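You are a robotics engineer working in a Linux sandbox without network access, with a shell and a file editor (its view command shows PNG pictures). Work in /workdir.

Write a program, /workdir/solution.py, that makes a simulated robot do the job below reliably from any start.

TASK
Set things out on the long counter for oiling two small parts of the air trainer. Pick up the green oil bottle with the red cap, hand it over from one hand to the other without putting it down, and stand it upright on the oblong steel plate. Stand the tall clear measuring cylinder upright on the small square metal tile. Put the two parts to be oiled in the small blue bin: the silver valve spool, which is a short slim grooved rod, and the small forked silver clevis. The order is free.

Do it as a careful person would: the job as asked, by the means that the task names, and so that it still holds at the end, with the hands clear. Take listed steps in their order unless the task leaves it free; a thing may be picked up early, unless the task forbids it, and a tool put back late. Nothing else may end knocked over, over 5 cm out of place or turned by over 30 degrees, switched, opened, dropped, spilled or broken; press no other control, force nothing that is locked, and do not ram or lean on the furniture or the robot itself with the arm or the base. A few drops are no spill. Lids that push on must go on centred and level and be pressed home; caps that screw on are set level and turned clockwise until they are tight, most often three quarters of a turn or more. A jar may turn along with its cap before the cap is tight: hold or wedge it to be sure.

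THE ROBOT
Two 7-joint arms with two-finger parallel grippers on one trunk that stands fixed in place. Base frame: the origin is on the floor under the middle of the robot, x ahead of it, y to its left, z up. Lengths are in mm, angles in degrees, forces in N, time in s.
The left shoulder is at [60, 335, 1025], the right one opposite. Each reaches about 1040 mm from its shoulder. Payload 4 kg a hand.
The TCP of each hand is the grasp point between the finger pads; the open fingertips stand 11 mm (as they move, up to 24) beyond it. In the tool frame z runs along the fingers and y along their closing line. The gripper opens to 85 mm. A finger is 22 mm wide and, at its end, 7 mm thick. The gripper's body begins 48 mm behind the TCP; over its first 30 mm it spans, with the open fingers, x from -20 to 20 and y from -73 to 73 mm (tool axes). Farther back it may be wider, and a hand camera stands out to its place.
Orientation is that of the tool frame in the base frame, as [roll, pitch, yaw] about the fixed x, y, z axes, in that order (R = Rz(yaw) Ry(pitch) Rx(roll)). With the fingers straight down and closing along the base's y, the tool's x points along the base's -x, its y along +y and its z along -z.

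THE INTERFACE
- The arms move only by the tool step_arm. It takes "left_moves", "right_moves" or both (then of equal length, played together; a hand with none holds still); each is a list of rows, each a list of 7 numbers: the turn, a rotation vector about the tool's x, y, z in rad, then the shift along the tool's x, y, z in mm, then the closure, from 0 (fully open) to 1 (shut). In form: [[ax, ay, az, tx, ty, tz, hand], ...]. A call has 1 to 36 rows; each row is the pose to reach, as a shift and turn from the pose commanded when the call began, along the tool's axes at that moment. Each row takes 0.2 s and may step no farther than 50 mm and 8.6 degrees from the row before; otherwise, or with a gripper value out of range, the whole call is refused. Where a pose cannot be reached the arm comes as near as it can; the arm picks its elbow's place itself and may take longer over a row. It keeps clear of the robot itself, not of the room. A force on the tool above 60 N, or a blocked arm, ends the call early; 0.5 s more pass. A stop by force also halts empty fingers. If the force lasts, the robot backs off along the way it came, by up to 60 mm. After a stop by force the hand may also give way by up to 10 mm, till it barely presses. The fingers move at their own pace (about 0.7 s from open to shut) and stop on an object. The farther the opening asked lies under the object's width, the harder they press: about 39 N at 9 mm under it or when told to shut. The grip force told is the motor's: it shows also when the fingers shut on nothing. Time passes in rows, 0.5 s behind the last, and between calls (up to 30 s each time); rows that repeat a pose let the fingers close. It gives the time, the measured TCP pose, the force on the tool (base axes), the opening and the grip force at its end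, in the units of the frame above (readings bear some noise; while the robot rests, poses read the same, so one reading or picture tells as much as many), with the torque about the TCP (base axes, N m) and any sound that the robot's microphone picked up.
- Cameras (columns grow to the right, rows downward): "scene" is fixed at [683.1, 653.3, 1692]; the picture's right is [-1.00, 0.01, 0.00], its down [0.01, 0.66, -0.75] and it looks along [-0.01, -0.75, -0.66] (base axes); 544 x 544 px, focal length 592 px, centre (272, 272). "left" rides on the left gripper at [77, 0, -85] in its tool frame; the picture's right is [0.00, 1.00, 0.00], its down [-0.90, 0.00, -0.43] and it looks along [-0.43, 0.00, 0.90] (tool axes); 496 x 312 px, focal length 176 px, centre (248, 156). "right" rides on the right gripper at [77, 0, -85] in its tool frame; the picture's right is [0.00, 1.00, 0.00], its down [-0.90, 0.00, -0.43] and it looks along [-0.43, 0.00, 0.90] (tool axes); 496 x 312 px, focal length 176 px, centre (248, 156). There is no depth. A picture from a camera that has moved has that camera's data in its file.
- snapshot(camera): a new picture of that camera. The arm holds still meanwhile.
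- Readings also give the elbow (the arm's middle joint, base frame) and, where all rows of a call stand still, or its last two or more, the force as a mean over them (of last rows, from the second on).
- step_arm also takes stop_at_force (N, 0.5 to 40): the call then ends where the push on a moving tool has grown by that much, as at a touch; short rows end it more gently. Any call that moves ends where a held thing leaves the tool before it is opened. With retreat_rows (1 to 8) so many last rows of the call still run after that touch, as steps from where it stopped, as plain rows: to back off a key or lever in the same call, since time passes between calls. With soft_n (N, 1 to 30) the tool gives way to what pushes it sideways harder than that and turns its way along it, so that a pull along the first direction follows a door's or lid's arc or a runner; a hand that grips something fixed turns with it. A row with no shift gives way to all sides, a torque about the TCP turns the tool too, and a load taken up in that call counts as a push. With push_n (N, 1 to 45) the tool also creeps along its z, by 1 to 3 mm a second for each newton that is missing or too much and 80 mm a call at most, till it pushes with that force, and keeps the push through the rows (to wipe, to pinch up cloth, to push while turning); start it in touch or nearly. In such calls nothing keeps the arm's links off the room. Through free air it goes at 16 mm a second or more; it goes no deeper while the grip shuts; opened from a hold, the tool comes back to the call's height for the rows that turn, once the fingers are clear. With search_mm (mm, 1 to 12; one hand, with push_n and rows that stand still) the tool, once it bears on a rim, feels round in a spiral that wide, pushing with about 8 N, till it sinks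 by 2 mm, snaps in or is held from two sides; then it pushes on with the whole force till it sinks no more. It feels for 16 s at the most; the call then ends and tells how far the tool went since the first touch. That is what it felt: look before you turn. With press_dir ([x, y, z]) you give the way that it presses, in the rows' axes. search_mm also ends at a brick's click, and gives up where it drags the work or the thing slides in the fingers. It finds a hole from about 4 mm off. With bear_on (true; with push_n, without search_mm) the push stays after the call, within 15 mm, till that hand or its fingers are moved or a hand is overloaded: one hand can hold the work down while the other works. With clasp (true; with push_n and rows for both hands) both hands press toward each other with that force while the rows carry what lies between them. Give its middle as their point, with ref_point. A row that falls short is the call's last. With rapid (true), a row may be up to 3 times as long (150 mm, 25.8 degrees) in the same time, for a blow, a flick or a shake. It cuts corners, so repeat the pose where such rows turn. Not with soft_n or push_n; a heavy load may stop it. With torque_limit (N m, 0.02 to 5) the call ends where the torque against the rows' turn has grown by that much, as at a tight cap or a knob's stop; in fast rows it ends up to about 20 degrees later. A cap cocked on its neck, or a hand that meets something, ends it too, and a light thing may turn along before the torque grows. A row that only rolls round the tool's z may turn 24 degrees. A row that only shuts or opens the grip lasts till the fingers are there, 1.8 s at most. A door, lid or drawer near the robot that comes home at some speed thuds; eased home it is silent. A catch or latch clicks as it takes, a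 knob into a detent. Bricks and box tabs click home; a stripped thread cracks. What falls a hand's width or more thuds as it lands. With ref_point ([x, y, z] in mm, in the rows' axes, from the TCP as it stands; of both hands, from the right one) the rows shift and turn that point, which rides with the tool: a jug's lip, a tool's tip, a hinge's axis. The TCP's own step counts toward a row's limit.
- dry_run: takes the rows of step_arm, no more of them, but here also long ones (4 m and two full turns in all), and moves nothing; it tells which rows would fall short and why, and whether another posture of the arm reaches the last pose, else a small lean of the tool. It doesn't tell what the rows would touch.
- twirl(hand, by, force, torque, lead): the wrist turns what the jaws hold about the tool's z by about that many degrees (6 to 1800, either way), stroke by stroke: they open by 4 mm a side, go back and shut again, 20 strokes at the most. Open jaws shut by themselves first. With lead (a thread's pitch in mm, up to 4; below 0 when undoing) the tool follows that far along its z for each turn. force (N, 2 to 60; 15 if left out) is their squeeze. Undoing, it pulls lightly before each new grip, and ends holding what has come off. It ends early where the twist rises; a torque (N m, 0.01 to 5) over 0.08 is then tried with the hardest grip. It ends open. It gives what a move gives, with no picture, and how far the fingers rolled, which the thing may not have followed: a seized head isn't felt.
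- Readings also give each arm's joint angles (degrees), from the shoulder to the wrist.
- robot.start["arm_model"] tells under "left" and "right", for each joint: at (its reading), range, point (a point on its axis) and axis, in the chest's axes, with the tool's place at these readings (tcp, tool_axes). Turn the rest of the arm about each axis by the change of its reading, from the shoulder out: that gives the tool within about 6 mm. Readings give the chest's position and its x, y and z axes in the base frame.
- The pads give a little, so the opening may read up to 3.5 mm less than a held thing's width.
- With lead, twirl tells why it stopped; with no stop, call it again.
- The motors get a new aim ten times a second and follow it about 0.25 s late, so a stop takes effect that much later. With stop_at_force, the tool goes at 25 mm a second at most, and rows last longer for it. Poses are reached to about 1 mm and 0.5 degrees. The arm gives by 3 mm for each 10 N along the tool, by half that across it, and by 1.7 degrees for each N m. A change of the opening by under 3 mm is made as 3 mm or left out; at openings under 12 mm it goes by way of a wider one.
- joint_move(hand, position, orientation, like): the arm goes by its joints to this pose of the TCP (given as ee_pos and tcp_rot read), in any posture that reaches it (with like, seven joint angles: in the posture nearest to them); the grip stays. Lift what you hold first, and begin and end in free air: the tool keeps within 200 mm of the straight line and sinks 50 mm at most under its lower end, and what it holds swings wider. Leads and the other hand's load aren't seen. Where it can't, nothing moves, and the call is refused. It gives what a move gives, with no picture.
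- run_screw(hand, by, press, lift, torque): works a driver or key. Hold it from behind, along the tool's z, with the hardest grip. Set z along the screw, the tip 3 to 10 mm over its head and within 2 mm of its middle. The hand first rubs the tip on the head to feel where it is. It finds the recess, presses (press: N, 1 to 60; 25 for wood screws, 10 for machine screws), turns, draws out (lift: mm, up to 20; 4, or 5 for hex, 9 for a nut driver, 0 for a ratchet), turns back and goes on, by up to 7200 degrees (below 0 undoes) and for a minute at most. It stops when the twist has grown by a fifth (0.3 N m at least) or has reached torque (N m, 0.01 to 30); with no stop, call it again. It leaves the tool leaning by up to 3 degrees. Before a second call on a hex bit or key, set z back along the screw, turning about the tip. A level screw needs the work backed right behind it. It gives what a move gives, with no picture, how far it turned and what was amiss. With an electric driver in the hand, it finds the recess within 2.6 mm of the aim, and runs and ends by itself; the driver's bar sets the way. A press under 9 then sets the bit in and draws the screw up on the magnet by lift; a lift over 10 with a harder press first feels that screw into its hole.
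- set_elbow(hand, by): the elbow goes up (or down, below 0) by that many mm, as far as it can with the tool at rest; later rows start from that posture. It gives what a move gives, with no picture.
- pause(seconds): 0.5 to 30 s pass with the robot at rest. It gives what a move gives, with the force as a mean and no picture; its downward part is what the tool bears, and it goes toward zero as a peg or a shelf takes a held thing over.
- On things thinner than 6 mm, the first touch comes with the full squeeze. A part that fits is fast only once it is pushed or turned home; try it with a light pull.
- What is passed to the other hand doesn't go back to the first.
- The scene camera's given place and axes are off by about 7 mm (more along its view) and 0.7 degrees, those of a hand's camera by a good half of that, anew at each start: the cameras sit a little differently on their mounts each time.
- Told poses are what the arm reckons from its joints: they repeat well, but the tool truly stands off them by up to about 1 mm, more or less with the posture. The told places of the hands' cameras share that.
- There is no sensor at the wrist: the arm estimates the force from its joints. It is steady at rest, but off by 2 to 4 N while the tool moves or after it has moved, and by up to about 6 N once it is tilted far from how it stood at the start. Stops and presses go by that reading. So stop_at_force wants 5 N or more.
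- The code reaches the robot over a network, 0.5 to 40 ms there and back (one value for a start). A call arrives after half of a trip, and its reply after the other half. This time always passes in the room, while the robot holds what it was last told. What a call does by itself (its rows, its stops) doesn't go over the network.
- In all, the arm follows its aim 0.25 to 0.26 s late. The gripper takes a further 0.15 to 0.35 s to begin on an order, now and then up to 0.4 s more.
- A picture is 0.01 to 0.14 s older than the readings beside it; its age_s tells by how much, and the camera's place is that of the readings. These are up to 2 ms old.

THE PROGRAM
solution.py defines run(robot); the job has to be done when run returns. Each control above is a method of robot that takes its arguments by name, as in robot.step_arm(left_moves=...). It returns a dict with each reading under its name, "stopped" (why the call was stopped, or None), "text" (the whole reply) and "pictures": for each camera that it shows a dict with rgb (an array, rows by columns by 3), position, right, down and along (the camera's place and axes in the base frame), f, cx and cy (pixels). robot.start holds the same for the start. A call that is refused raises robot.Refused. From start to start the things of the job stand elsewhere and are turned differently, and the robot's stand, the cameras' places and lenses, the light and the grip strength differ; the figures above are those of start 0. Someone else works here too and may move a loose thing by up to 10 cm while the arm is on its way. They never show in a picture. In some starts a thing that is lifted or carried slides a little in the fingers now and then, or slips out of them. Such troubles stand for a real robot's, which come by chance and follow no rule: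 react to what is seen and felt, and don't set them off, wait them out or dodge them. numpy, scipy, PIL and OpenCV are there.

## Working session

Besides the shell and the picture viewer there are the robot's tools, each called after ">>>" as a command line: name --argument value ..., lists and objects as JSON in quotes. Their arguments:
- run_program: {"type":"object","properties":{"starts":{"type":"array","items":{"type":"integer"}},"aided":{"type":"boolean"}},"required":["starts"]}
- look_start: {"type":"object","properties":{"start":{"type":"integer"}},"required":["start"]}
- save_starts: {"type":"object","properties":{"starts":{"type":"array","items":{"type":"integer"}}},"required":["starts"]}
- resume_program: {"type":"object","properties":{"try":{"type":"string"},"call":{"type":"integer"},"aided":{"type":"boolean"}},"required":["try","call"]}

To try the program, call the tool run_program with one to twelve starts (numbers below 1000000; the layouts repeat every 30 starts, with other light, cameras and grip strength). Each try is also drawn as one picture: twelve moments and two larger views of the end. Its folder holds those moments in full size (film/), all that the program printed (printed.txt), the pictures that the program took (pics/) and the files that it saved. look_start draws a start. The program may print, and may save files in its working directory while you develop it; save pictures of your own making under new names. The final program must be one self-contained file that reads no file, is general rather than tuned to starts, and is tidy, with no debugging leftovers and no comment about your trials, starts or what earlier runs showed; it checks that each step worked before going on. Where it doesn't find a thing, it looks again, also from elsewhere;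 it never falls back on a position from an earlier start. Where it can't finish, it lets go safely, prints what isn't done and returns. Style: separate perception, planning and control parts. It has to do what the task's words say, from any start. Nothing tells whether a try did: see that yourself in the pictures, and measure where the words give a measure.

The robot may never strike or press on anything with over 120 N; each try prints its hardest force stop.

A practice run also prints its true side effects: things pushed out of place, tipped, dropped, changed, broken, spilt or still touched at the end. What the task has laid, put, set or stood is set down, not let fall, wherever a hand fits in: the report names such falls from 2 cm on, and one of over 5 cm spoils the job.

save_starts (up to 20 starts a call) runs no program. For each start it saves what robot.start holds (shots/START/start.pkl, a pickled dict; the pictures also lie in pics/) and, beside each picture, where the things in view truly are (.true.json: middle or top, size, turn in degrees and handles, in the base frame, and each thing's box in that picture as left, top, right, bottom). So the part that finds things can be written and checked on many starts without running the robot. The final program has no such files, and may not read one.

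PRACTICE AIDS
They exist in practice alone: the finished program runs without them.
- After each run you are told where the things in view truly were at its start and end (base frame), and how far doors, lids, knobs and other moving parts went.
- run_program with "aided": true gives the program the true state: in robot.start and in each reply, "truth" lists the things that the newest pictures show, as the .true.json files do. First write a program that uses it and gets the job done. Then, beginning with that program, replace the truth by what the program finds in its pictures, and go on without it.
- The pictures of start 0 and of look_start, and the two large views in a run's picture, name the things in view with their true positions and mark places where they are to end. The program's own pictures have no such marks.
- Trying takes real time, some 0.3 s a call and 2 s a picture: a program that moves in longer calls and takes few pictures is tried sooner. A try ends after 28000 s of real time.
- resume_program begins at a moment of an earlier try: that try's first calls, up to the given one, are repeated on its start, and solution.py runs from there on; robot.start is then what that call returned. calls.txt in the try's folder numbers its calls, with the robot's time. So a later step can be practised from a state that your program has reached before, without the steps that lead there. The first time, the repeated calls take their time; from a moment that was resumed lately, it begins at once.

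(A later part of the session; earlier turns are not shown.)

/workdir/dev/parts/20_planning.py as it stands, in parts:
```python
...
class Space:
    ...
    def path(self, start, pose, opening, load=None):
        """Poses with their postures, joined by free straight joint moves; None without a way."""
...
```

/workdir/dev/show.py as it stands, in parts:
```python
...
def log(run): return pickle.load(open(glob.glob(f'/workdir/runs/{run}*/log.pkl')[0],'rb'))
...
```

```bash
cd /workdir/dev; cat parts/20_planning.py
```

```text
# --------------------------------------------------------------------------
# Planning: the arms
# --------------------------------------------------------------------------

PAD_HALF_WIDTH = 11.0
WRIST_BALLS = np.array(
    [(0, y, -68, 20) for y in (-12, 12)]
    + [(0, y, -90, 22) for y in (-20, 20)]
    + [(-40, y, z, 15) for y in (-8, 8) for z in (-95, -110)]
    + [(84, 0, -99, 21), (55, 0, -115, 10)]
    + [(62, y, -154, 24) for y in (-30, 0, 30)]
    + [(0, 0, z, 41) for z in (-135, -170, -205, -240)]
    + [(0, 0, -275, 54), (0, 0, -310, 64)], float)


def fingertip(opening):
    """How far the fingertips stand beyond the TCP; they swing out as they shut."""
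    return np.sqrt(57.0 ** 2 - (opening / 2 - 5) ** 2) - 32


def pad_balls(opening):
    tip = fingertip(opening)
    return np.array([(x, side * (opening / 2 + 3.5), tip - back, 3.5) for side in (-1, 1)
                     for x in (-7.5, 0, 7.5) for back in (3.5, 13, 24, 34)])


def hand_balls(opening):
    """Balls (x, y, z, radius) round the hand behind its pads, in the tool frame."""
    half, out = opening / 2, fingertip(opening) - fingertip(FULL_OPENING)
    links = [(10, half + 7, out - 35), (5, half + 22, out - 41), (5, 0.8 * half + 31, out - 63),
             (5, 0.5 * half + 43, 1.5 * out - 84), (10, half / 2 + 12, out / 2 - 53)]
    fingers = [(sx * x, sy * y, z, 10) for x, y, z in links for sx in (-1, 1) for sy in (-1, 1)]
    return np.vstack([fingers, WRIST_BALLS])


def carried(balls, position, axes):
    """Balls of the tool frame at one or more poses of the tool."""
    centres = position[..., None, :] + balls[:, :3] @ np.swapaxes(axes, -1, -2)
    return np.concatenate([centres, np.broadcast_to(balls[:, 3:], centres.shape[:-1] + (1,))], -1)


class Arm:
    """Kinematics of one arm, with its elbow kept up."""

    def __init__(self, model, chest):
        self.at = np.array(model["at"])
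        self.limits = np.array(model["range"])
        self.points = np.array(model["point"]) + chest
        self.axes = unit(np.array(model["axis"]))
        self.tcp = np.array(model["tcp"]) + chest
        self.tool = np.array(model["tool_axes"]).T
        tcp, self.stretched_tool, points, axes = self.forward(np.zeros(7))
        self.signs = np.sign(axes[:, 1] + axes[:, 2])
        self.shoulder = np.array([*points[0, :2], points[1, 2]])
        self.upper, self.fore, self.hand = np.diff([*points[[1, 3, 5], 2], tcp[2]])

    def forward(self, joints):
        """The tool's position and axes, and each joint's point and axis."""
        turn, shift = np.eye(3), np.zeros(joints.shape[:-1] + (3,))
        points, axes = [], []
        for i, (point, axis) in enumerate(zip(self.points, self.axes)):
            points.append(turn @ point + shift)
            axes.append(np.broadcast_to(turn @ axis, shift.shape))
            turn = turn @ turn_about(axis, joints[..., i] - self.at[i])
            shift = points[-1] - turn @ point
        return turn @ self.tcp + shift, turn @ self.tool, np.stack(points, -2), np.stack(axes, -2)

    def inverse(self, pose, flip=False):
        """Joint angles for poses (NaN out of reach); flip takes the other wrist posture."""
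        axes = tool_axes(pose[..., 3], pose[..., 4])
        wrist = pose[..., :3] - self.hand * axes[..., 2] - self.shoulder
        cosine = (length(wrist) ** 2 - self.upper ** 2 - self.fore ** 2) / (2 * self.upper * self.fore)
        elbow = np.arccos(np.where(abs(cosine) < 1, cosine, np.nan))
        lean = np.arctan2(length(wrist[..., :2]), wrist[..., 2]) - np.arctan2(
            self.fore * np.sin(elbow), self.upper + self.fore * np.cos(elbow))
        pan, lean, elbow = heading_of(wrist), np.degrees(lean), np.degrees(elbow)
        m = turn_about((0, 1, 0), -lean - elbow) @ turn_about(UP, -pan) @ axes @ self.stretched_tool.T
        s = np.where((m[..., 0, 2] < 0) != flip, -1.0, 1.0)
        twist, bend, roll = np.degrees([np.arctan2(s * m[..., 1, 2], s * m[..., 0, 2]),
                                        s * np.arccos(np.clip(m[..., 2, 2], -1, 1)),
                                        np.arctan2(s * m[..., 2, 1], -s * m[..., 2, 0])])
        return np.stack([pan, lean, 0 * pan, elbow, twist, bend, roll], -1) * self.signs

    def slack(self, joints):
        """Degrees left to each joint's end, a stretched elbow counting as one."""
        slack = np.minimum(joints - self.limits[:, 0], self.limits[:, 1] - joints)
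        slack[..., 3] = np.minimum(slack[..., 3], joints[..., 3] - 12)
        return np.nan_to_num(slack, nan=-1.0)

    def balls(self, joints, opening, load=None):
        """Balls round the arm, and round the pads with their load, in the base frame."""
        position, axes, points, _ = self.forward(joints)
        links = [points[..., a, :] + share * (points[..., b, :] - points[..., a, :])
                 for a, b, count in ((0, 1, 2), (1, 3, 7), (3, 5, 6))
                 for share in np.arange(count) / count]
        links = np.stack(links, -2)
        links = np.concatenate([links, np.full(links.shape[:-1] + (1,), 62.0)], -1)
        ends = pad_balls(opening) if load is None else np.vstack([pad_balls(opening), load])
        return (np.concatenate([links, carried(hand_balls(opening), position, axes)], -2),
                carried(ends, position, axes))


# --------------------------------------------------------------------------
# Planning: free space and paths
# --------------------------------------------------------------------------

TRAVEL_MARGIN = 18.0
LEAST_MARGIN = 2.5
AMPLE_MARGIN = 35.0
LEAST_SLACK = 5.0
PATH_TRIES = 1500
TRAINER_FRONT = 580.0
TRAINER_GAP = 92.0
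TRAINER_SIDE = 300.0
ROBOT_POST = (-10, 0, 0, 0, 0, 60, 0, 2000)
UNSEEN_THINGS = (900, 0, 0, 520, 1000, 0, 0, COUNTER + 182)


def prisms_of(thing):
    """Upright prisms (x, y, yaw, half length, half width, rounding, foot, top) round a thing."""
    (x, y), (a, b) = thing.centre[:2], thing.size[:2] / 2
    if thing.name == "bottle" and thing.standing:
        return [(x, y, 0, 0, 0, r, thing.foot, thing.foot + h) for r, h in ((a, 138), (25, 146), (15, 170))]
    if thing.standing:
        return [(x, y, 0, 0, 0, a, thing.foot, thing.top)]
    if thing.name == "bin":
        wall = (a - BIN_INSIDE) / 2
        return [(*(thing.centre + (a - wall) * level(yaw))[:2], yaw, wall, a, 0, thing.foot, thing.top)
                for yaw in thing.yaw + np.arange(0, 360, 90)]
    return [(x, y, thing.yaw, a, b, 0, thing.foot, thing.top)]


def prism_gap(balls, prism):
    x, y, yaw, a, b, rounding, foot, top = prism
    c, s, _ = level(yaw)
    dx, dy = balls[..., 0] - x, balls[..., 1] - y
    u, v = abs(c * dx + s * dy) - a, abs(c * dy - s * dx) - b
    side = np.hypot(np.maximum(u, 0), np.maximum(v, 0)) + np.minimum(np.maximum(u, v), 0) - rounding
    over = np.maximum(balls[..., 2] - top, foot - balls[..., 2])
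    gap = np.hypot(np.maximum(side, 0), np.maximum(over, 0)) + np.minimum(np.maximum(side, over), 0)
    return (gap - balls[..., 3]).min(-1)


def ball_gap(these, those):
    a, b = these[..., :3], those[..., :3]
    squares = (a ** 2).sum(-1)[..., :, None] + (b ** 2).sum(-1)[..., None, :] - 2 * a @ np.swapaxes(b, -1, -2)
    return (np.sqrt(np.maximum(squares, 0)) - these[..., :, None, 3] - those[..., None, :, 3]).min((-1, -2))


class Space:
    """What one arm has to keep clear of: the counter, the things, the trainer, the other arm."""

    def __init__(self, arm, things, other=None, blind=False):
        self.arm = arm
        self.other = other
        self.prisms = [(thing.name, prism) for thing in things.values() for prism in prisms_of(thing)]
        side = things["supply"].centre[1] + TRAINER_GAP if "supply" in things else TRAINER_SIDE
        self.prisms.append(("trainer", (TRAINER_FRONT + 500, side + 500, 0, 500, 500, 0, 0, 2000)))
        self.prisms.append(("post", ROBOT_POST))
        if blind:
            self.prisms.append(("unseen", UNSEEN_THINGS))

    def clearance(self, joints, opening, load=None, touch=()):
        """The least gap in each posture. The pads and their load may meet what touch names."""
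        body, ends = self.arm.balls(joints, opening, load)
        whole = np.concatenate([body, ends], -2)
        raised = (body if "counter" in touch else whole)[..., 2:, :]
        gaps = [(raised[..., 2] - raised[..., 3]).min(-1) - COUNTER]
        gaps += [prism_gap(body if name in touch else whole, prism) for name, prism in self.prisms]
        if self.other is not None:
            gaps.append(ball_gap(whole, self.other))
        return np.min(gaps, 0)

    def rate(self, poses, opening, load=None, touch=()):
        """How roomy and easy each row of poses is, at its worst; -inf where it can't be done."""
        joints = self.arm.inverse(poses)
        slack = self.arm.slack(joints)
        able = slack.min((-1, -2)) > LEAST_SLACK
        scores = np.full(len(poses), -np.inf)
        if able.any():
            joints = joints[able]
            gap = self.clearance(joints, opening, load, touch).min(-1)
            strain = 0.6 * np.maximum(22 - slack[able], 0).sum(-1)
            strain += 5 * abs(np.sin(np.radians(joints[..., 4])) * np.sin(np.radians(joints[..., 5])))
            room = 2 * np.sqrt(AMPLE_MARGIN * np.clip(gap, 0, AMPLE_MARGIN)) - AMPLE_MARGIN
            scores[able] = np.where(gap > LEAST_MARGIN, room - strain.max(-1), -np.inf)
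        return scores

    def way_points(self, start, goal):
        """Poses above, beside and nearer the shoulder than both ends of a move and its middle."""
        position, axes, _, _ = self.arm.forward(np.array([start, (start + goal) / 2, goal]))
        headings = heading_of(axes[..., 1]) + 90
        pitches = np.degrees(np.arctan2(-axes[:, 2, 2], axes[:, 2, 0]))
        poses = []
        for point, heading, pitch in zip(position, headings, pitches):
            outward = heading_of(point - self.arm.shoulder)
            for rise, back in product((0, 50, 110, 180, 250), (0, 90, 220)):
                place = point + rise * UP - back * level(outward)
                poses.append([*place, heading, pitch])
                if rise > 100:
                    poses.append([*place, outward, np.clip(pitch, 20, 55)])
            for rise, back, pan in product((30, 160), (60, 220), (-18, 18)):
                spoke = turn_about(UP, pan) @ (point - self.arm.shoulder - back * level(outward))
                poses.append([*(self.arm.shoulder + spoke + rise * UP), heading + pan, pitch])
        return np.array(poses)

    def passable(self, a, b, opening, load, margin):
        shares = np.linspace(0, 1, 4 + int(abs(b - a).max() / 1.5))[:, None]
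        joints = a + shares * (b - a)
        track = self.arm.forward(joints)[0]
        stray = length(track - track[0] - shares * (track[-1] - track[0])).max()
        sag = min(track[0, 2], track[-1, 2]) - track[:, 2].min()
        return stray < 130 and sag < 35 and self.clearance(joints, opening, load).min() > margin

    def path(self, start, pose, opening, load=None):
        """Poses with their postures, joined by free straight joint moves; None without a way."""
        goal = self.arm.inverse(pose)
        if self.arm.slack(goal).min() < 1:
            return None
        vias = self.way_points(start, goal)
        poses = np.vstack([pose, pose, vias, vias])
        nodes = np.vstack([start, goal, self.arm.inverse(vias), self.arm.inverse(vias, flip=True)])
        keep = (self.arm.slack(nodes).min(-1) > LEAST_SLACK) & (abs(nodes[:, 4]) < 125)
        keep[keep] = self.clearance(nodes[keep], opening, load) > TRAVEL_MARGIN
        keep[:2] = True
        poses, nodes = poses[keep], nodes[keep]
        margins = np.minimum(self.clearance(nodes, opening, load) - 1.5, TRAVEL_MARGIN)
        position = self.arm.forward(nodes)[0]
        costs = 60 + length(position - position[:, None]) + 2 * abs(nodes - nodes[:, None]).max(-1)
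        checked = set()
        for _ in range(PATH_TRIES):
            total, before = dijkstra(costs, indices=0, return_predecessors=True)
            if np.isinf(total[1]):
                return None
            route = [1]
            while route[0] != 0:
                route.insert(0, before[route[0]])
            for i, j in zip(route, route[1:]):
                if (i, j) not in checked and not self.passable(
                        nodes[i], nodes[j], opening, load, min(margins[i], margins[j])):
                    costs[i, j] = costs[j, i] = 0
                    break
                checked.add((i, j))
            else:
                return [(poses[i], nodes[i]) for i in route[1:]]
        return None


# --------------------------------------------------------------------------
# Planning: grips and the order of the work
# --------------------------------------------------------------------------

APPROACH = 85.0
HOVER = 28.0
TIP_GAP = 2.0
PARKED = {"left": np.array([360.0, 380, 1230, -15, 55]), "right": np.array([350.0, -500, 1230, 10, 55])}


@dataclass
class Grip:
    """How a hand holds a thing: the thing's middle and long axis in the tool frame."""

    name: str
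    width: float
    centre: np.ndarray
    axis: np.ndarray
    merit: float = 0.0

    @property
    def opening(self):
        """The opening with which the fingers come and go."""
        return min(FULL_OPENING, self.width + (35 if self.name in PROFILES else 24))

    @property
    def upright_pitch(self):
        return np.degrees(np.arctan2(-self.axis[2], self.axis[0]))

    @property
    def endwise(self):
        return abs(self.axis[1]) > 0.7

    def balls(self):
        """Balls round the held thing, in the tool frame."""
        if self.name not in PROFILES:
            long, _, thick = SIZES[self.name]
            spots = np.linspace(thick - long, long - thick, 5) / 2
            return np.array([(*(self.centre + s * self.axis), thick / 2) for s in spots])
        half = SIZES[self.name][2] / 2
        radius = SIZES[self.name][0] / 2
        across = np.array([(0, 1, 0), np.cross(self.axis, (0, 1, 0))])
        rim = (radius - 6) * level(np.arange(0, 360, 45))[:, :2] @ across + (6 - half) * self.axis
        core = [(*(self.centre + (h - half) * self.axis), radius_at(self.name, h))
                for h in np.linspace(radius, 2 * half - 12, 7)]
        return np.array(core + [(*(self.centre + point), 6) for point in rim])

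    def poses(self, centre, headings, pitch):
        """Poses of the hand that have the thing's middle at the given place."""
        headings, pitch = np.broadcast_arrays(np.array(headings, float), pitch)
        position = centre - tool_axes(headings, pitch) @ self.centre
        return np.concatenate([position, np.stack([headings, pitch], -1)], -1)

    def thing_at(self, position, axes):
        """The held thing, with the tool at that pose."""
        axis = axes @ self.axis
        lying = self.name in PROFILES and axis[2] < 0.7
        return Thing(self.name, position + axes @ self.centre, heading_of(axis), lying)


def vessel_grip(name, height, pitch):
    """A grip round an upright vessel, at a height over its foot."""
    axes = tool_axes(0.0, pitch)
    centre = (SIZES[name][2] / 2 - height) * UP + (2, 0, 0)
    return Grip(name, 2 * radius_at(name, height), centre @ axes, UP @ axes, 0.3 * (pitch - 30))


def part_grip(name, endwise, pitch):
    """A grip on a lying part, by its ends or across, with the fingertips just over the surface."""
    width, middle = SIZES[name][0 if endwise else 1], SIZES[name][2] / 2
    tip, p = fingertip(width), np.radians(pitch)
    corner = tip * np.array([np.cos(p), 0, -np.sin(p)]) - PAD_HALF_WIDTH * np.array([np.sin(p), 0, np.cos(p)])
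    rise = middle - TIP_GAP
    behind = rise / np.tan(p)
    before = min(rise * np.tan(p), 2 * PAD_HALF_WIDTH / np.sin(p) - behind)
    axes = tool_axes(0.0, pitch)
    centre = corner + ((before - behind) / 2, 0, rise)
    axis = np.array([0.0, 1, 0]) if endwise else axes[0]
    return Grip(name, width, centre @ axes, axis, -0.25 * abs(85 - pitch) - 10 * endwise)


def backed_off(poses, distance):
    back = -distance * tool_axes(poses[..., 3], poses[..., 4])[..., 2]
    return poses + np.concatenate([back, 0 * back[..., :2]], -1)


def raised(poses, height):
    return poses + np.array([0, 0, height, 0, 0])


@dataclass
class Choice:
    """A rated way to take or leave a thing."""

    score: float = -np.inf
    hand: str = None
    grip: Grip = None
    pose: np.ndarray = None
    receiver: "Choice" = None

    def __bool__(self):
        return bool(np.isfinite(self.score))


def best(choices):
    return max(choices, key=lambda choice: choice.score, default=Choice())


def jointly(*scores):
    """The score of steps that all have to work: mostly that of the worst."""
    return min(scores) + 0.1 * (np.mean(scores) - min(scores)) if np.isfinite(min(scores)) else -np.inf


class Planner:
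    """Chooses hands, grips and poses for a given state of the things."""

    def __init__(self, arms, things):
        self.arms = arms
        self.things = things

    def having(self, *things):
        return Planner(self.arms, {**self.things, **{thing.name: thing for thing in things}})

    def space(self, hand, without=None):
        return Space(self.arms[hand], {n: t for n, t in self.things.items() if n != without})

    def outward(self, hand, place):
        return heading_of(place - self.arms[hand].shoulder)

    def rate_contact(self, hand, grip, thing, poses, support, opening):
        """Rates poses at a resting thing: coming or going empty, and rising or sinking with it."""
        touch = ("counter", support)
        empty = np.stack([backed_off(poses, share * APPROACH) for share in (0, 0.3, 0.65, 1)], 1)
        loaded = np.stack([poses, raised(poses, HOVER)], 1)
        space = self.space(hand, thing.name)
        return np.minimum(space.rate(empty, opening, touch=touch),
                          space.rate(loaded, grip.width, grip.balls(), touch))

    def support_of(self, thing):
        for name in ("supply", "plate", "tile"):
            under = self.things.get(name)
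            if under and abs(under.top - thing.foot) < 4 and length((under.centre - thing.centre)[:2]) < 80:
                return name
        return "counter"

    def stand(self, hand, grip, thing):
        """The best pose at which the grip meets a standing vessel."""
        headings = self.outward(hand, thing.centre) + np.arange(-90, 91, 7.5)
        poses = grip.poses(thing.centre, headings, grip.upright_pitch)
        scores = self.rate_contact(hand, grip, thing, poses, self.support_of(thing), grip.opening)
        return Choice(scores.max() + grip.merit, hand, grip, poses[scores.argmax()])

    def part_takes(self, hand, thing):
        """Ways to take a lying part."""
        for endwise, pitch in product((False, True), (90, 80, 70, 60, 50, 42)):
            grip = part_grip(thing.name, endwise, pitch)
            poses = grip.poses(thing.centre, thing.yaw + 90 * endwise + np.array([0, 180]), pitch)
            scores = self.rate_contact(hand, grip, thing, poses, self.support_of(thing), grip.opening)
            if np.isfinite(scores.max()):
                yield Choice(scores.max() + grip.merit, hand, grip, poses[scores.argmax()])

    def into_bin(self, hand, grip):
        """The best pose at which to let a part go in the bin, low and to one side of it."""
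        box = self.things["bin"]
        if grip.endwise:
            pitches = (90, 80, 70, 60)
        else:
            pitches = (np.degrees(np.arctan2(abs(grip.axis[0]), abs(grip.axis[2]))),)
        space = self.space(hand, grip.name)
        floor = box.centre - (box.size[2] / 2 - BIN_FLOOR) * UP
        alone = not any(name != grip.name and self.in_bin(name) for name in ("clevis", "spool"))
        ends = np.vstack([pad_balls(grip.width + 6), grip.balls()])
        options, merits = [], []
        for heading, pitch, aside, ahead, drop in product(
                box.yaw + np.arange(0, 360, 45), pitches, (-22, -11, 0, 11, 22), (0, 12), (0, 8, 15)):
            along, across = level(heading + np.array([0, 90]))
            shift = (aside * along if grip.endwise else aside * across + ahead * along)
            if grip.endwise and ahead:
                continue
            pose = grip.poses(floor + shift, heading, pitch)
            placed = carried(ends, pose[:3], tool_axes(heading, pitch))
            options.append(raised(pose, floor[2] + drop - (placed[:, 2] - placed[:, 3]).min()))
            merits.append(-1.6 * drop + 0.5 * alone * abs(aside))
        options = np.array(options)
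        rows = np.stack([raised(options, height) for height in (0, 20, 45, 75)], 1)
        scores = space.rate(rows, grip.width + 6, grip.balls(), ("counter",)) + merits
        return Choice(scores.max(), hand, grip, options[scores.argmax()])

    def in_bin(self, name):
        part, box = self.things.get(name), self.things.get("bin")
        if part is None or box is None:
            return False
        offset = (part.centre - box.centre) @ turn_about(UP, box.yaw)
        return abs(offset[:2]).max() < BIN_INSIDE and part.centre[2] < box.top

    def on_goal(self, name):
        goal = self.things[GOALS[name]]
        return resting(name, goal.centre, goal.top)

    def part_transfer(self, name):
        plans = []
        for hand in HANDS:
            for take in sorted(self.part_takes(hand, self.things[name]), key=lambda c: -c.score)[:3]:
                plans.append(replace(take, score=jointly(take.score, 20 + self.into_bin(hand, take.grip).score)))
        return best(plans)

    def vessel_transfer(self, name, target):
        """One hand moves a standing vessel to the target."""
        height = {"cylinder": 128, "bottle": 105}[name]
        plans = []
        for hand, pitch in product(HANDS, (10, 18, 25, 32)):
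            grip = vessel_grip(name, height, pitch)
            take = self.stand(hand, grip, self.things[name])
            if take:
                plans.append(replace(take, score=jointly(take.score, self.stand(hand, grip, target).score)))
        return best(plans)

    def bottle_transfer(self):
        """One hand takes the bottle high or low; the other takes it over there where it is free."""
        high = [vessel_grip("bottle", 110, pitch) for pitch in (8, 15, 22)]
        low = [vessel_grip("bottle", 50, pitch) for pitch in (10, 15, 20)]
        plans = []
        for giver, (first, second) in product(HANDS, ((high, low), (low, high))):
            take = best(self.stand(giver, grip, self.things["bottle"]) for grip in first)
            leave = best(self.stand(OTHER[giver], grip, self.on_goal("bottle")) for grip in second)
            plans.append(replace(take, score=jointly(take.score, leave.score), receiver=leave))
        return best(plans)

    def transfer(self, name):
        if name == "bottle":
            return self.bottle_transfer()
        if name == "cylinder":
            return self.vessel_transfer(name, self.on_goal(name))
        return self.part_transfer(name)

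    def meetings(self, giver, held, wanted):
        """Poses of the giver and the receiver for the handover, the best first."""
        receiver = OTHER[giver]
        places = np.array(list(product((500, 580, 660, 740), range(-240, 241, 80), (1015, 1075, 1140, 1200))))
        sides = []
        for hand, grip in ((giver, held), (receiver, wanted)):
            inward = -1 if hand == "left" else 1
            headings = inward * np.array([35, 50, 65, 80])
            poses = np.array([grip.poses(place, headings, grip.upright_pitch) for place in places])
            rows = np.stack([poses, backed_off(poses, APPROACH)], -2).reshape(-1, 2, 5)
            space = self.space(hand, "bottle")
            scores = np.minimum(space.rate(rows, FULL_OPENING), space.rate(rows[:, :1], grip.width, grip.balls()))
            sides.append((poses, scores.reshape(poses.shape[:2])))
        (gives, give_scores), (takes, take_scores) = sides
        scores = np.minimum(give_scores[:, :, None], take_scores[:, None, :])
        scores -= 0.04 * length(places - (620, 0, 1000))[:, None, None]
        scores -= 0.3 * np.maximum(115 - abs(gives[:, :, None, 3] - takes[:, None, :, 3]), 0)
        for index in np.argsort(-scores, axis=None)[:60]:
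            place, i, j = np.unravel_index(index, scores.shape)
            if np.isfinite(scores[place, i, j]):
                pair = [np.vstack(self.arms[hand].balls(self.arms[hand].inverse(pose), FULL_OPENING))
                        for hand, pose in ((giver, gives[place, i]), (receiver, takes[place, j]))]
                if ball_gap(*pair) > 6:
                    yield gives[place, i], takes[place, j]

    def best_order(self, names):
        """The order of the open transfers whose worst step is best, with its score."""
        known = {}

        def score(name, before):
            moved = tuple(sorted(set(before) & set(PROFILES)))
            if (name, moved) not in known:
                known[name, moved] = self.having(*map(self.on_goal, moved)).transfer(name).score
            return known[name, moved]

        def rating(order):
            scores = [score(name, order[:i]) for i, name in enumerate(order)]
            spool_first = {"spool", "clevis"} <= set(order) and order.index("spool") < order.index("clevis")
            return np.mean(np.maximum(scores, -1000)) + min(max(min(scores), -1000), 20) - 3 * spool_first

        order = max(permutations(names), key=rating)
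        return order, [score(name, order[:i]) for i, name in enumerate(order)]
```

```bash
cd /workdir/dev; cat parts/30_control.py; cat parts/90_truth.py; cat show.py truth.py montage.py ortho.py
```

```text
# --------------------------------------------------------------------------
# Control: moving the robot
# --------------------------------------------------------------------------

SQUEEZE = 11.0
TOUCH_FORCE = 6.0


class Setback(Exception):
    """A step didn't work out; the job looks again and plans anew."""


class Body:
    """The two arms: their readings, their loads and their elementary moves."""

    def __init__(self, robot):
        self.robot = robot
        self.reading = robot.start
        chest = np.array(robot.start["chest position"])
        self.arms = {hand: Arm(robot.start["arm_model"][hand], chest) for hand in HANDS}
        self.closure = dict.fromkeys(HANDS, 0.0)
        self.held = dict.fromkeys(HANDS)

    def joints(self, hand):
        return np.array(self.reading[f"{hand}_joint angles"])

    def opening(self, hand):
        return self.reading[f"{hand}_opening"]

    def force(self, hand):
        return np.array(self.reading[f"{hand}_contact_force"])

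    def tool(self, hand):
        axes = Rotation.from_euler("xyz", self.reading[f"{hand}_tcp_rot"], degrees=True).as_matrix()
        return np.array(self.reading[f"{hand}_ee_pos"]), axes

    def pose(self, hand):
        position, axes = self.tool(hand)
        return np.array([*position, heading_of(axes[:, 1]) + 90, np.degrees(np.arctan2(-axes[2, 2], axes[2, 0]))])

    def load(self, hand):
        return self.held[hand].balls() if self.held[hand] else None

    def balls(self, hand, loaded=True):
        load = self.load(hand) if loaded else None
        return np.vstack(self.arms[hand].balls(self.joints(hand), self.opening(hand), load))

    def feels_held(self, hand):
        grip = self.held[hand]
        return grip is not None and -6 < self.opening(hand) - grip.width < 5

    def call(self, control, **arguments):
        """Runs a control and gives the reason why it stopped early, if it did."""
        try:
            self.reading = control(**arguments)
        except self.robot.Refused as refusal:
            raise Setback(f"a move was refused: {refusal}") from refusal
        return self.reading["stopped"]

    def rows(self, hand, position, axes, step):
        here, frame = self.tool(hand)
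        turn = Rotation.from_matrix(frame.T @ axes).as_rotvec()
        shift = (position - here) @ frame
        count = int(np.clip(np.ceil(max(length(shift) / step, np.degrees(length(turn)) / 4)), 1, 36))
        return [[*(turn * k / count), *(shift * k / count), self.closure[hand]] for k in range(1, count + 1)]

    def step(self, hand, rows, **options):
        rows = [[float(value) for value in row] for row in rows]
        return self.call(self.robot.step_arm, **{f"{hand}_moves": rows}, **options)

    def glide(self, hand, pose, step=12.0, feel=None):
        """Moves the tool straight to a pose; with feel, only until it meets that force."""
        rows = self.rows(hand, pose[:3], tool_axes(pose[3], pose[4]), step)
        return self.step(hand, rows, **({"stop_at_force": feel} if feel else {}))

    def swing(self, hand, pose, joints):
        return self.call(self.robot.joint_move, hand=hand, position=pose[:3].tolist(), like=joints.tolist(),
                         orientation=[180.0, float(pose[4] - 90), float(wrap(pose[3]))])

    def set_opening(self, hand, opening):
        closure = float(np.clip(1 - opening / FULL_OPENING, 0, 1))
        if closure != self.closure[hand]:
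            self.closure[hand] = closure
            self.step(hand, [[0, 0, 0, 0, 0, 0, closure]] * 3)


# --------------------------------------------------------------------------
# Control: the job
# --------------------------------------------------------------------------

SURVEY = {
    "left": ((430, 150, 1250, 0, 65), (620, 120, 1230, -10, 50), (560, 10, 1210, -65, 62)),
    "right": ((430, -430, 1250, 0, 65), (620, -470, 1230, -10, 50), (580, -230, 1210, 65, 62)),
}


class Job:
    """Does the four transfers, looking before and checking after each step."""

    def __init__(self, robot):
        self.body = Body(robot)
        self.eyes = Eyes()
        self.things = {}

    # Looking

    def snap(self, camera):
        picture = self.body.robot.snapshot(camera=camera)["pictures"][camera]
        balls = np.vstack([self.body.balls(hand, loaded=False) for hand in HANDS])
        return self.eyes.view(camera, picture, self.body.tool(camera) if camera in HANDS else None, balls)

    def snap_all(self):
        return [self.snap(camera) for camera in ("scene", *HANDS)]

    def survey(self):
        views = []
        for hand in HANDS:
            for pose in SURVEY[hand]:
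                self.travel(hand, np.array(pose, float), blind=True)
                views.append(self.snap(hand))
            self.travel(hand, PARKED[hand], blind=True)
        views += self.snap_all()
        self.things = self.eyes.survey(views)

    def look(self, *names):
        views = self.snap_all()
        for hand in HANDS:
            if self.body.held[hand]:
                self.body.held[hand] = self.eyes.in_hand(self.body.held[hand], self.body.tool(hand), views)
        self.things.update(self.eyes.update(views, self.things, names))

    # Moving

    @property
    def planner(self):
        return Planner(self.body.arms, self.things)

    def check(self, hand, stopped):
        """Raises a setback if a move was cut short or the hand has lost its load."""
        grip = self.body.held[hand]
        if grip and not self.body.feels_held(hand):
            self.body.held[hand] = None
            raise Setback(f"the {grip.name} left the {hand} hand")
        if stopped:
            raise Setback(f"the {hand} hand {stopped}")

    def travel(self, hand, pose, blind=False):
        body = self.body
        space = Space(body.arms[hand], self.things, body.balls(OTHER[hand]), blind)
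        path = space.path(body.joints(hand), pose, body.opening(hand), body.load(hand))
        if path is None:
            raise Setback(f"the {hand} hand has no free way")
        for via, joints in path:
            self.check(hand, body.swing(hand, via, joints))

    def glide(self, hand, pose, step=12.0):
        self.check(hand, self.body.glide(hand, pose, step))

    def park(self, hand):
        if length(self.body.pose(hand) - PARKED[hand]) > 10:
            self.travel(hand, PARKED[hand])

    def shut_on(self, hand, grip):
        self.body.set_opening(hand, grip.width + 5)
        self.body.set_opening(hand, grip.width - SQUEEZE)
        self.body.held[hand] = grip
        self.check(hand, None)

    def let_go(self, hand, opening, away):
        self.body.held[hand] = None
        self.body.set_opening(hand, opening)
        self.glide(hand, away(self.body.pose(hand)))

    def lower(self, hand, pose):
        """Sinks the load to its resting pose, and on until the surface is felt."""
        stopped = self.body.glide(hand, raised(pose, 9), 4.0, TOUCH_FORCE)
        if not stopped:
            stopped = self.body.glide(hand, raised(pose, -12), 1.0, TOUCH_FORCE)
        self.check(hand, None)
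        return stopped

    # Skills

    def take(self, choice):
        hand, grip = choice.hand, choice.grip
        self.park(OTHER[hand])
        self.body.set_opening(hand, grip.opening)
        self.travel(hand, backed_off(choice.pose, APPROACH))
        planned, pose = self.things[grip.name], choice.pose
        for distance in (35, 0):
            self.look(grip.name)
            thing = self.things[grip.name]
            turn = 0 if thing.standing else wrap(thing.yaw - planned.yaw, 180)
            if length(thing.centre - planned.centre) > 10 or abs(turn) > 12:
                self.glide(hand, backed_off(pose, APPROACH))
                raise Setback(f"the {grip.name} has moved")
            pose = grip.poses(thing.centre, choice.pose[3] + turn, choice.pose[4])
            self.glide(hand, backed_off(pose, distance), 8.0)
        self.shut_on(hand, grip)
        del self.things[grip.name]
        self.glide(hand, raised(pose, HOVER), 7.0)

    def hand_over(self, giver, wanted):
        receiver = OTHER[giver]
        give, take = next(self.planner.meetings(giver, self.body.held[giver], wanted))
        self.body.set_opening(receiver, FULL_OPENING)
        self.travel(giver, give)
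        self.travel(receiver, backed_off(take, APPROACH))
        self.look()
        bottle = self.body.held[giver].thing_at(*self.body.tool(giver))
        take = wanted.poses(bottle.centre, take[3], take[4])
        self.glide(receiver, backed_off(take, 55))
        self.glide(receiver, take, 8.0)
        self.shut_on(receiver, wanted)
        self.let_go(giver, FULL_OPENING, lambda pose: backed_off(pose, APPROACH))
        self.check(receiver, None)
        self.park(giver)

    def stand(self, hand):
        name = self.body.held[hand].name
        for _ in range(3):
            self.look(GOALS[name])
            target = self.planner.on_goal(name)
            choice = self.planner.stand(hand, self.body.held[hand], target)
            if not choice:
                raise Setback(f"the {name} can't be stood on the {GOALS[name]}")
            if length(self.body.pose(hand)[:3] - raised(choice.pose, HOVER)[:3]) < 12:
                break
            self.travel(hand, raised(choice.pose, HOVER))
        self.glide(hand, raised(choice.pose, HOVER - 5), 5.0)
        self.lower(hand, choice.pose)
        self.things[name] = target
        self.let_go(hand, choice.grip.opening, lambda pose: backed_off(pose, APPROACH))
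        self.look(name)

    def put_in_bin(self, hand):
        grip = self.body.held[hand]
        for _ in range(3):
            self.look("bin")
            choice = self.planner.into_bin(hand, self.body.held[hand])
            if not choice:
                raise Setback(f"the {grip.name} can't be put in the bin")
            if length((self.body.pose(hand) - raised(choice.pose, 75))[:4]) < 12:
                break
            self.travel(hand, raised(choice.pose, 75))
        self.glide(hand, raised(choice.pose, 60), 8.0)
        self.body.glide(hand, raised(choice.pose, 1), 3.0, TOUCH_FORCE)
        self.things[grip.name] = grip.thing_at(*self.body.tool(hand))
        self.let_go(hand, grip.width + 6, lambda pose: raised(pose, 75))
        self.look(grip.name)

    def transfer(self, name):
        choice = self.planner.transfer(name)
        if not choice:
            raise Setback(f"no way to move the {name}")
        self.take(choice)
        hand = choice.hand
        if name == "bottle":
            self.hand_over(hand, choice.receiver.grip)
            hand = OTHER[hand]
        if name in PROFILES:
            self.stand(hand)
        else:
            self.put_in_bin(hand)

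    def do(self):
        self.survey()
        todo = list(GOALS)
        for _ in range(8):
            if not todo:
                break
            name = self.planner.best_order(todo)[0][0]
            try:
                self.transfer(name)
                todo.remove(name)
            except Setback as setback:
                print(setback)
                if any(self.body.held.values()):
                    return
                self.look(*GOALS)
        for hand in HANDS:
            self.park(hand)


def run(robot):
    Job(robot).do()


# ---- development only
import pickle, sys, time
np.set_printoptions(precision=1, suppress=True, linewidth=200)
NAMES={'air tool oil can':'bottle','steel slide plate':'plate','measuring cylinder':'cylinder','polished metal tile':'tile','valve spool':'spool','rod clevis':'clevis','parts bin':'bin','power supply box':'supply','valve body':'valve'}
TRUTH={}
LOG=[]
class Proxy:
    def __init__(s,r): s.r=r; s.start=r.start; s.Refused=r.Refused; s.note(r.start); LOG.append(('start',{},r.start,dict(TRUTH)))
    def note(s,rep):
        for t in rep.get('truth',[]):
            if t['name'] in NAMES and 'centre' in t: TRUTH[NAMES[t['name']]]={**t,'call':len(LOG)}
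            if t['name']=='bin blue' and TRUTH.get('bin',{}).get('call')!=len(LOG): TRUTH['bin']={'centre':[t['top'][0],t['top'][1],t['top'][2]+22],'yaw':t['yaw'],'tilt':0,'call':len(LOG)}
    def __getattr__(s,n):
        def f(**k):
            rep=getattr(s.r,n)(**k); s.note(rep)
            LOG.append((n,k,{a:b for a,b in rep.items() if a not in('truth',)},dict(TRUTH)))
            if rep['stopped'] and 'as much as' not in rep['stopped']: print('  call',len(LOG)-1,n,rep['stopped'])
            return rep
        return f
def true_things():
    T={n:Thing(n,np.array(t['centre']),t['yaw'],n in PROFILES and t['tilt']>60) for n,t in TRUTH.items()}
    return T
class Eyes:
    def view(s,*a): return None
    def survey(s,views):
        T=true_things()
        T.setdefault('supply',resting('supply',T['spool'].centre,900,-98)); return T
    def update(s,views,things,names):
        return {n:t for n,t in true_things().items() if n in things or n in names}
    def in_hand(s,grip,tool,views):
        t=TRUTH[grip.name]; c=(np.array(t['centre'])-tool[0])@tool[1]
        if length(c-grip.centre)>3.5: print('  call',len(LOG),'in hand',grip.name,c-grip.centre,'tilt',t['tilt'],'age',len(LOG)-t['call'])
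        return replace(grip,centre=c) if len(LOG)-t['call']<4 else grip
def run(robot):
    try: Job(Proxy(robot)).do()
    finally: pickle.dump(LOG,open('log.pkl','wb'))
import pickle,sys,glob,numpy as np
np.set_printoptions(precision=1,suppress=True,linewidth=200)
def log(run): return pickle.load(open(glob.glob(f'/workdir/runs/{run}*/log.pkl')[0],'rb'))
if __name__=='__main__':
    L=log(sys.argv[1]); a,b=int(sys.argv[2]),int(sys.argv[3]); thing=sys.argv[4] if len(sys.argv)>4 else None
    for i in range(a,min(b+1,len(L))):
        n,k,r,T=L[i][:4]
        tr=f" | {np.array(T[thing]['centre'])} y{T[thing]['yaw']:.0f} t{T[thing]['tilt']} age{i-T[thing]['call']}" if thing in T else ''
        if n=='snapshot': print(i,'snap',k['camera'],tr); continue
        h=k.get('hand') or ('left' if 'left_moves' in k else 'right')
        if h+'_ee_pos' not in r: print(i,n); continue
        print(i,n[:5],h[0],'t%.0f'%r['t'],np.array(r[h+'_ee_pos']),np.array(r[h+'_tcp_rot'])[1:],'F',np.array(r[h+'_contact_force']),'o',r[h+'_opening'],r[h+'_grasp_force'],(r['stopped'] or '')[:70],tr)
import json,pickle,glob,os
def load(s):
    d=pickle.load(open(f'/workdir/shots/{s}/start.pkl','rb'))
    seen={}
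    for c in ['scene','left','right']:
      for t in json.load(open(f'/workdir/shots/{s}/pics/000_{c}.true.json'))['things']:
        seen.setdefault(t['name'],t)
    return d,seen
import numpy as np
NAMES={'air tool oil can':'bottle','steel slide plate':'plate','measuring cylinder':'cylinder','polished metal tile':'tile','valve spool':'spool','rod clevis':'clevis','parts bin':'bin','power supply box':'supply','valve body':'valve'}
def things(S,seen):
    T={NAMES[n]:S.Thing(NAMES[n],np.array(t['centre']),t['yaw']) for n,t in seen.items() if n in NAMES and 'centre' in t}
    if 'bin' not in T and 'bin blue' in seen: T['bin']=S.resting('bin',seen['bin blue']['top'],900,seen['bin blue']['yaw'])
    sp=T['spool'].centre
    T['supply']=S.resting('supply',sp,900,-98)
    T.setdefault('valve',S.resting('valve',[sp[0],sp[1]-800],900,-90))
    return T
import sys, numpy as np
from PIL import Image, ImageDraw
def montage(files, out, cols, scale=1.0, labels=None):
    ims=[Image.open(f).convert('RGB') if isinstance(f,str) else Image.fromarray(f) for f in files]
    ims=[i.resize((int(i.width*scale),int(i.height*scale)),Image.LANCZOS) for i in ims]
    w=max(i.width for i in ims);h=max(i.height for i in ims)
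    rows=(len(ims)+cols-1)//cols
    M=Image.new('RGB',(w*cols,h*rows))
    for k,i in enumerate(ims):
        if labels: ImageDraw.Draw(i).text((3,3),str(labels[k]),fill=(255,255,0))
        M.paste(i,((k%cols)*w,(k//cols)*h))
    M.save(out)
import numpy as np, cv2
def project(p,X):
    d=X-np.asarray(p['position']); z=d@np.asarray(p['along'])
    return np.stack([p['cx']+p['f']*(d@np.asarray(p['right']))/z,p['cy']+p['f']*(d@np.asarray(p['down']))/z],-1),z
def ortho(p,z=900,xr=(300,1300),yr=(-1000,700),res=4):
    xs=np.arange(xr[1],xr[0],-res);ys=np.arange(yr[1],yr[0],-res)
    X=np.stack(np.broadcast_arrays(xs[:,None],ys[None,:],z),-1).astype(float)
    uv,d=project(p,X); uv[d<=0]=-10
    return cv2.remap(p['rgb'],(uv[...,0]-.5).astype('f4'),(uv[...,1]-.5).astype('f4'),cv2.INTER_LINEAR)
```

```bash
cd /workdir/dev; ls /workdir/runs; python3 show.py 006_start10 25 60 bottle | cut -c1-230
```

```text
002_start0
003_start0
004_start0
005_start0
005_start1
006_start10
006_start3
006_start4
006_start5
006_start6
006_start7
006_start8
006_start9
25 snap left  | [ 794. -535.  985.] y-152 t0 age0
26 snap right  | [ 794. -535.  985.] y-152 t0 age0
27 step_ r t51 [ 792.1 -534.8 1009.4] [-68.  -15.2] F [3.  1.5 1. ] o 85.1 0.1   | [ 794. -535.  985.] y-152 t0 age0
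28 step_ r t53 [ 792.  -534.7 1009.4] [-68.  -15.2] F [3.  1.1 0.9] o 72.5 0.0   | [ 794. -535.  985.] y-152 t0 age0
29 step_ r t54 [ 791.9 -535.1 1009.7] [-68.1 -15.4] F [2.7 0.2 1.3] o 66.4 43.2   | [ 794. -535.  985.] y-151 t0 age0
30 step_ r t56 [ 792.1 -534.5 1037.7] [-68.1 -15.1] F [ 2.8  2.3 -6.6] o 66.4 43.8   | [ 794. -534. 1013.] y-151 t0 age0
31 joint r t59 [ 741.2 -321.  1064.7] [-42.2  14. ] F [ 1.2 -1.4 -5. ] o 66.4 43.1   | [ 733. -322. 1042.] y-119 t26 age0
32 joint r t64 [ 659.    -1.6 1100.2] [-68.1  64.7] F [ 1.2  0.2 -3.9] o 66.4 43.0   | [ 660.    2. 1072.] y-70 t2 age0
33 joint l t69 [ 409.5  159.  1178.7] [-70. -26.] F [ 1.   0.  -2.8] o 85.1 0.0   | [ 660.    1. 1072.] y-70 t2 age0
34 joint l t73 [ 607.3   62.5 1068.6] [-70.  -49.7] F [-0.7  0.1 -2.7] o 85.1 0.0   | [ 660.    1. 1072.] y-70 t2 age0
35 snap scene  | [ 660.    1. 1072.] y-70 t2 age0
36 snap left  | [ 660.    1. 1072.] y-70 t2 age0
37 snap right  | [ 660.    1. 1072.] y-70 t2 age0
38 step_ l t75 [ 625.8   41.8 1056.2] [-70.1 -50.4] F [-1.4  0.9 -3.3] o 85.1 0.1   | [ 660.    1. 1072.] y-70 t2 age0
39 step_ l t77 [ 658.3    2.8 1036.4] [-70.  -50.5] F [-2.2 -1.  -1.7] o 85.1 0.1   | [ 660.    1. 1072.] y-70 t2 age0
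40 step_ l t78 [ 658.5    2.7 1037.5] [-70. -50.] F [-1.2 -0.9 -0.9] o 72.5 0.1   | [ 660.    1. 1072.] y-70 t2 age0
41 step_ l t80 [ 658.6    2.8 1037.6] [-70.  -50.3] F [-1.   0.6 -2. ] o 67.2 44.8   | [ 660.    1. 1072.] y-70 t2 age0
42 step_ r t82 [ 659.3   -2.1 1099.8] [-68.   64.6] F [1.9 1.1 1.7] o 84.8 0.0   | [ 660.    1. 1070.] y-70 t2 age0
43 step_ r t84 [ 625.8  -73.7 1132.2] [-68.   64.7] F [ 3.3  2.8 -1.1] o 84.8 0.1   | [ 660.    1. 1070.] y-70 t2 age0
44 joint r t87 [ 349.5 -499.9 1230.6] [-35.3   9.8] F [ 2.7 -0.1 -1.6] o 84.8 0.0   | [ 660.    1. 1070.] y-70 t1 age0
45 snap scene  | [ 660.    1. 1070.] y-70 t1 age0
46 snap left  | [ 660.    1. 1070.] y-70 t1 age0
47 snap right  | [ 660.    1. 1070.] y-70 t1 age0
48 joint l t91 [ 837.5 -157.8 1029.7] [-70.7 -35.4] F [-1.2 14.2 22.5] o 67.2 44.1   | [ 825. -149.  986.] y-59 t1 age0
49 snap scene  | [ 825. -149.  986.] y-59 t1 age0
50 snap left  | [ 825. -149.  986.] y-59 t1 age0
51 snap right  | [ 825. -149.  986.] y-59 t1 age0
52 joint l t92 [ 778.4 -172.8 1061.1] [-69.8 -34.9] F [-1.6 -1.3 -9.5] o 66.1 45.1   | [ 766. -165. 1013.] y-58 t1 age0
53 joint l t94 [ 853.2 -224.  1059.9] [-69.6 -34.8] F [-0.8  0.1 -6.6] o 66.1 44.6   | [ 840. -216. 1013.] y-58 t1 age0
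54 snap scene  | [ 840. -216. 1012.] y-58 t1 age0
55 snap left  | [ 840. -216. 1010.] y-58 t1 age0
56 snap right  | [ 840. -216. 1009.] y-58 t1 age0
57 joint l t95 [ 854.1 -229.6 1045.2] [-68.3 -35.6] F [-1.7  1.4 -6.3] o 66.1 45.0   | [ 840. -220.  998.] y-59 t2 age0
58 step_ l t98 [ 853.6 -229.2 1045.1] [-68.8 -34.9] F [-0.5 -0.2 -5.8] o 66.1 45.0 stopped in row 6 (left hand): the arm was blocked; the commanded pose   | [ 840. -220.  998.] y-59 t2 age0
```

```bash
cd /workdir/dev; python3 - <<'E'
import show,numpy as np
for r in ['006_start3','006_start4','006_start7']:
    L=show.log(r)
    print(r,len(L))
    for i in range(len(L)-6,len(L)):
        n,k,rep,T=L[i]
        if n=='snapshot': continue
        h=k.get('hand') or ('left' if 'left_moves' in k else 'right')
        print(i,n,h,np.array(rep[h+'_ee_pos']),np.array(rep[h+'_joint angles']),np.array(rep[h+'_contact_force']),rep['stopped'])
    print([L[i][2]['text'][:400] for i in range(len(L)) if L[i][2].get('stopped') and 'as much' not in L[i][2]['stopped']])
E
cat /workdir/runs/006_start7*/printed.txt; cat /workdir/runs/006_start3*/printed.txt;  ls /workdir/runs/006_start3*/
```

```text
006_start3 63
58 step_arm left [ 492.2 -508.1 1010.2] [62.9 59.5  0.5 51.4 -0.4  1.2  0. ] [ 2.9 -0.3  2.3] None
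59 step_arm left [ 492.2 -508.1 1010.4] [62.9 59.4  0.5 51.4 -0.4  1.2  0. ] [ 2.8 -0.2  2.2] None
60 step_arm left [ 492.4 -507.7 1010.6] [62.9 59.4  0.6 51.5 -0.4  1.   0. ] [3.1 0.8 2.4] None
61 step_arm left [ 493.4 -509.2 1020.9] [62.  59.2 -1.2 49.1  0.1  4.7  0.9] [ 3.4 -0.5 -3.9] None
62 step_arm right [ 350.2 -500.  1230.4] [-59.5 -11.1   0.8  92.8 -32.6  85.5  68.9] [ 0.8 -0.6  0. ] None
[]
006_start4 31
27 step_arm left [ 561.9 -513.9 1009.4] [ 60.   66.9   3.5  35.  -10.7  10.2   7.9] [-0.6 -0.9 -2. ] None
28 step_arm left [ 561.9 -513.5 1009.1] [ 60.   66.8   3.5  35.2 -10.7  10.    7.9] [-1.4 -1.4 -3.1] None
29 step_arm left [ 561.5 -513.6 1009.2] [ 60.   66.8   3.5  35.3 -10.7  10.    7.9] [-2.4 -2.  -2.8] None
30 step_arm left [ 562.7 -514.5 1010.2] [ 60.1  67.4   4.4  32.2 -10.6  14.    6.8] [-2.2  0.8 -5.3] stopped in row 5 (left hand): the arm was blocked; the commanded pose is now the measured one
['t: 53.8\nleft_ee_pos: [562.7, -514.5, 1010.2]\nleft_tcp_rot: [179.6, -66.6, -59.0]\nleft_contact_force: [-2.2, 0.8, -5.3]\nleft_moment: [-0.28, -0.41, -0.01]\nleft_opening: 67.2\nleft_grasp_force: 42.7\nleft_joint angles: [60.1, 67.4, 4.4, 32.2, -10.6, 14.0, 6.8]\nleft_elbow: [257.8, -3.9, 1186.1]\nright_ee_pos: [350.5, -500.3, 1230.1]\nright_tcp_rot: [179.9, -34.9, 10.1]\nright_contact_force: [-0.2, -0.8, 0']
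006_start7 32
27 step_arm right [ 707.9 -387.5 1009.9] [ 11.7  31.5   1.6 113.5 -56.1 -42.7  30.2] [-1.6 -1.3  2.5] None
28 step_arm right [ 707.9 -387.5 1009.9] [ 11.7  31.5   1.6 113.5 -56.1 -42.7  30.2] [-1.7 -1.3  2.3] None
29 step_arm right [ 707.8 -387.6 1010.1] [ 11.7  31.4   1.6 113.5 -56.1 -42.7  30.1] [-1.8 -1.5  3. ] None
30 step_arm right [ 708.7 -388.4 1037.8] [ 12.8  28.2   3.  111.8 -60.9 -39.7  36.7] [-1.  -1.4 -3.5] None
31 joint_move right [ 708.5 -387.7 1148.8] [ 11.8  18.    1.4 102.5 -85.8 -34.8  67.8] [ 0.4 -2.3 -4.3] None
[]
a move was refused: it found no way there; nothing moved
a move was refused: it found no way there; nothing moved
calls.txt
film
film.png
log.pkl
pics
printed.txt
solution.py
```

```bash
cd /workdir/dev; cat > slides.py <<'E'
import show,sys,glob,os,numpy as np
from scipy.spatial.transform import Rotation as R
for r in sys.argv[1:]:
    L=show.log(r); print('==',r); last={}; rd=L[0][2]
    for i,(n,k,rep,T) in enumerate(L):
        if 'left_ee_pos' in rep: rd=rep
        for h in ('left','right'):
            if rd[h+'_grasp_force']>10:
                p=np.array(rd[h+'_ee_pos']); A=R.from_euler('xyz',rd[h+'_tcp_rot'],degrees=True).as_matrix()
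                c=[(np.linalg.norm(np.array(t['centre'])-p),nm) for nm,t in T.items() if nm in('bottle','cylinder','spool','clevis') and t['call']==i]
                if not c: continue
                d,nm=min(c)
                if d>100: continue
                off=(np.array(T[nm]['centre'])-p)@A
                key=(h,nm)
                if key in last and np.linalg.norm(off-last[key])>2.5: print(i,n[:5],h,nm,'t%.0f'%rd['t'],'d_tool',off-last[key],'d_base',A@(off-last[key]),'tilt',T[nm]['tilt'],'grip',rd[h+'_grasp_force'],rd[h+'_opening'])
                if key not in last or np.linalg.norm(off-last[key])>2.5: last[key]=off
            else:
                for key in list(last):
                    if key[0]==h: del last[key]
E
python3 slides.py 005_start0 005_start1 006_start3 006_start4 006_start5 006_start6 006_start7 006_start8 006_start9 006_start10
python3 - <<'E'
import sys; sys.path.insert(0,'/workdir/dev')
import show
L=show.log('006_start10'); print(L[48][1]); print(L[48][2]['text'][:1500])
E
```

```text
== 005_start0
50 joint right bottle t101 d_tool [-3.1 -0.4  0.4] d_base [-0.8  0.2 -3.1] tilt 0 grip 37.8 66.2
119 step_ right clevis t192 d_tool [-0.1  0.4  2.7] d_base [ 0.3 -0.2 -2.7] tilt 2 grip 38.9 20.0
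== 005_start1
== 006_start3
== 006_start4
== 006_start5
75 step_ left cylinder t126 d_tool [-21.8  -0.4  14. ] d_base [  0.5  -0.  -25.9] tilt 1 grip 25.4 49.9
79 joint left cylinder t129 d_tool [-14.1   0.5  15.2] d_base [  4.5  -3.2 -20. ] tilt 6 grip 26.1 50.4
153 joint left clevis t220 d_tool [-0.8  0.4  5.1] d_base [ 0.4  0.8 -5.1] tilt 3 grip 25.3 20.0
157 joint left clevis t229 d_tool [ 0.3 -0.6  2.5] d_base [-0.1  0.7 -2.5] tilt 5 grip 25.9 20.0
== 006_start6
35 joint left cylinder t58 d_tool [-19.    1.3  15.5] d_base [  2.2  -2.4 -24.3] tilt 2 grip 27.7 50.3
68 joint left clevis t93 d_tool [-1.6  0.6  3.3] d_base [-0.4 -1.7 -3.3] tilt 2 grip 28.0 20.1
== 006_start7
== 006_start8
40 step_ right bottle t86 d_tool [-1.3  0.6  2.8] d_base [ 1.4  1.7 -2.3] tilt 5 grip 40.8 67.0
52 step_ left bottle t101 d_tool [-1.1 -2.1  1.2] d_base [ 1.8  1.4 -1.5] tilt 2 grip 41.5 67.7
== 006_start9
92 step_ left bottle t138 d_tool [-27.   -0.3  17.6] d_base [  4.2  -4.9 -31.5] tilt 0 grip 33.8 68.1
93 joint left bottle t142 d_tool [0.8 0.5 3.2] d_base [ 0.8 -2.6 -1.9] tilt 25 grip 33.7 68.1
== 006_start10
32 joint right bottle t64 d_tool [-2.6  0.2  2.9] d_base [ 0.9  1.5 -3.5] tilt 2 grip 43.0 66.4
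48 joint left bottle t91 d_tool [-79.4   0.1   9.6] d_base [-13.8  10.3 -78.1] tilt 1 grip 44.1 67.2
52 joint left bottle t92 d_tool [-3.9  0.6  2.9] d_base [ 0.7 -1.3 -4.6] tilt 1 grip 45.1 66.1
56 snaps left bottle t94 d_tool [-2.9  0.3  0.4] d_base [-0.6  0.1 -2.9] tilt 1 grip 44.6 66.1
57 joint left bottle t95 d_tool [ 2.9 -0.6 -1.7] d_base [-0.1  0.7  3.3] tilt 2 grip 45.0 66.1
{'hand': 'left', 'position': [831.0202859786674, -167.7465731415715, 991.2000051256763], 'like': [32.84561902872266, 57.19247588105587, -0.0, 62.47328135960581, 0.006390524074199416, -9.667313668225036, -0.00404071251576509], 'orientation': [180.0, -70.0, -32.8437337898668]}
t: 91.0
left_ee_pos: [837.5, -157.8, 1029.7]
left_tcp_rot: [-177.1, -70.7, -35.4]
left_contact_force: [-1.2, 14.2, 22.5]
left_moment: [0.85, 0.29, -0.36]
left_opening: 67.2
left_grasp_force: 44.1
left_joint angles: [31.6, 54.7, -0.6, 61.1, 1.7, -6.4, -0.1]
left_elbow: [355.0, 154.1, 1267.9]
right_ee_pos: [349.2, -499.8, 1230.3]
right_tcp_rot: [-179.9, -35.3, 9.9]
right_contact_force: [1.8, 0.5, -0.9]
right_moment: [0.2, 0.4, -0.11]
right_opening: 84.8
right_grasp_force: 0.1
right_joint angles: [-59.3, -10.9, 1.1, 92.8, -32.8, 85.7, 69.1]
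right_elbow: [15.0, -264.0, 1437.9]
chest position: [-0.6, 0.4, 1024.7]
chest axes: [[1.0, 0.0, 0.0007], [0.0, 1.0, -0.0005], [-0.0007, 0.0005, 1.0]]
```

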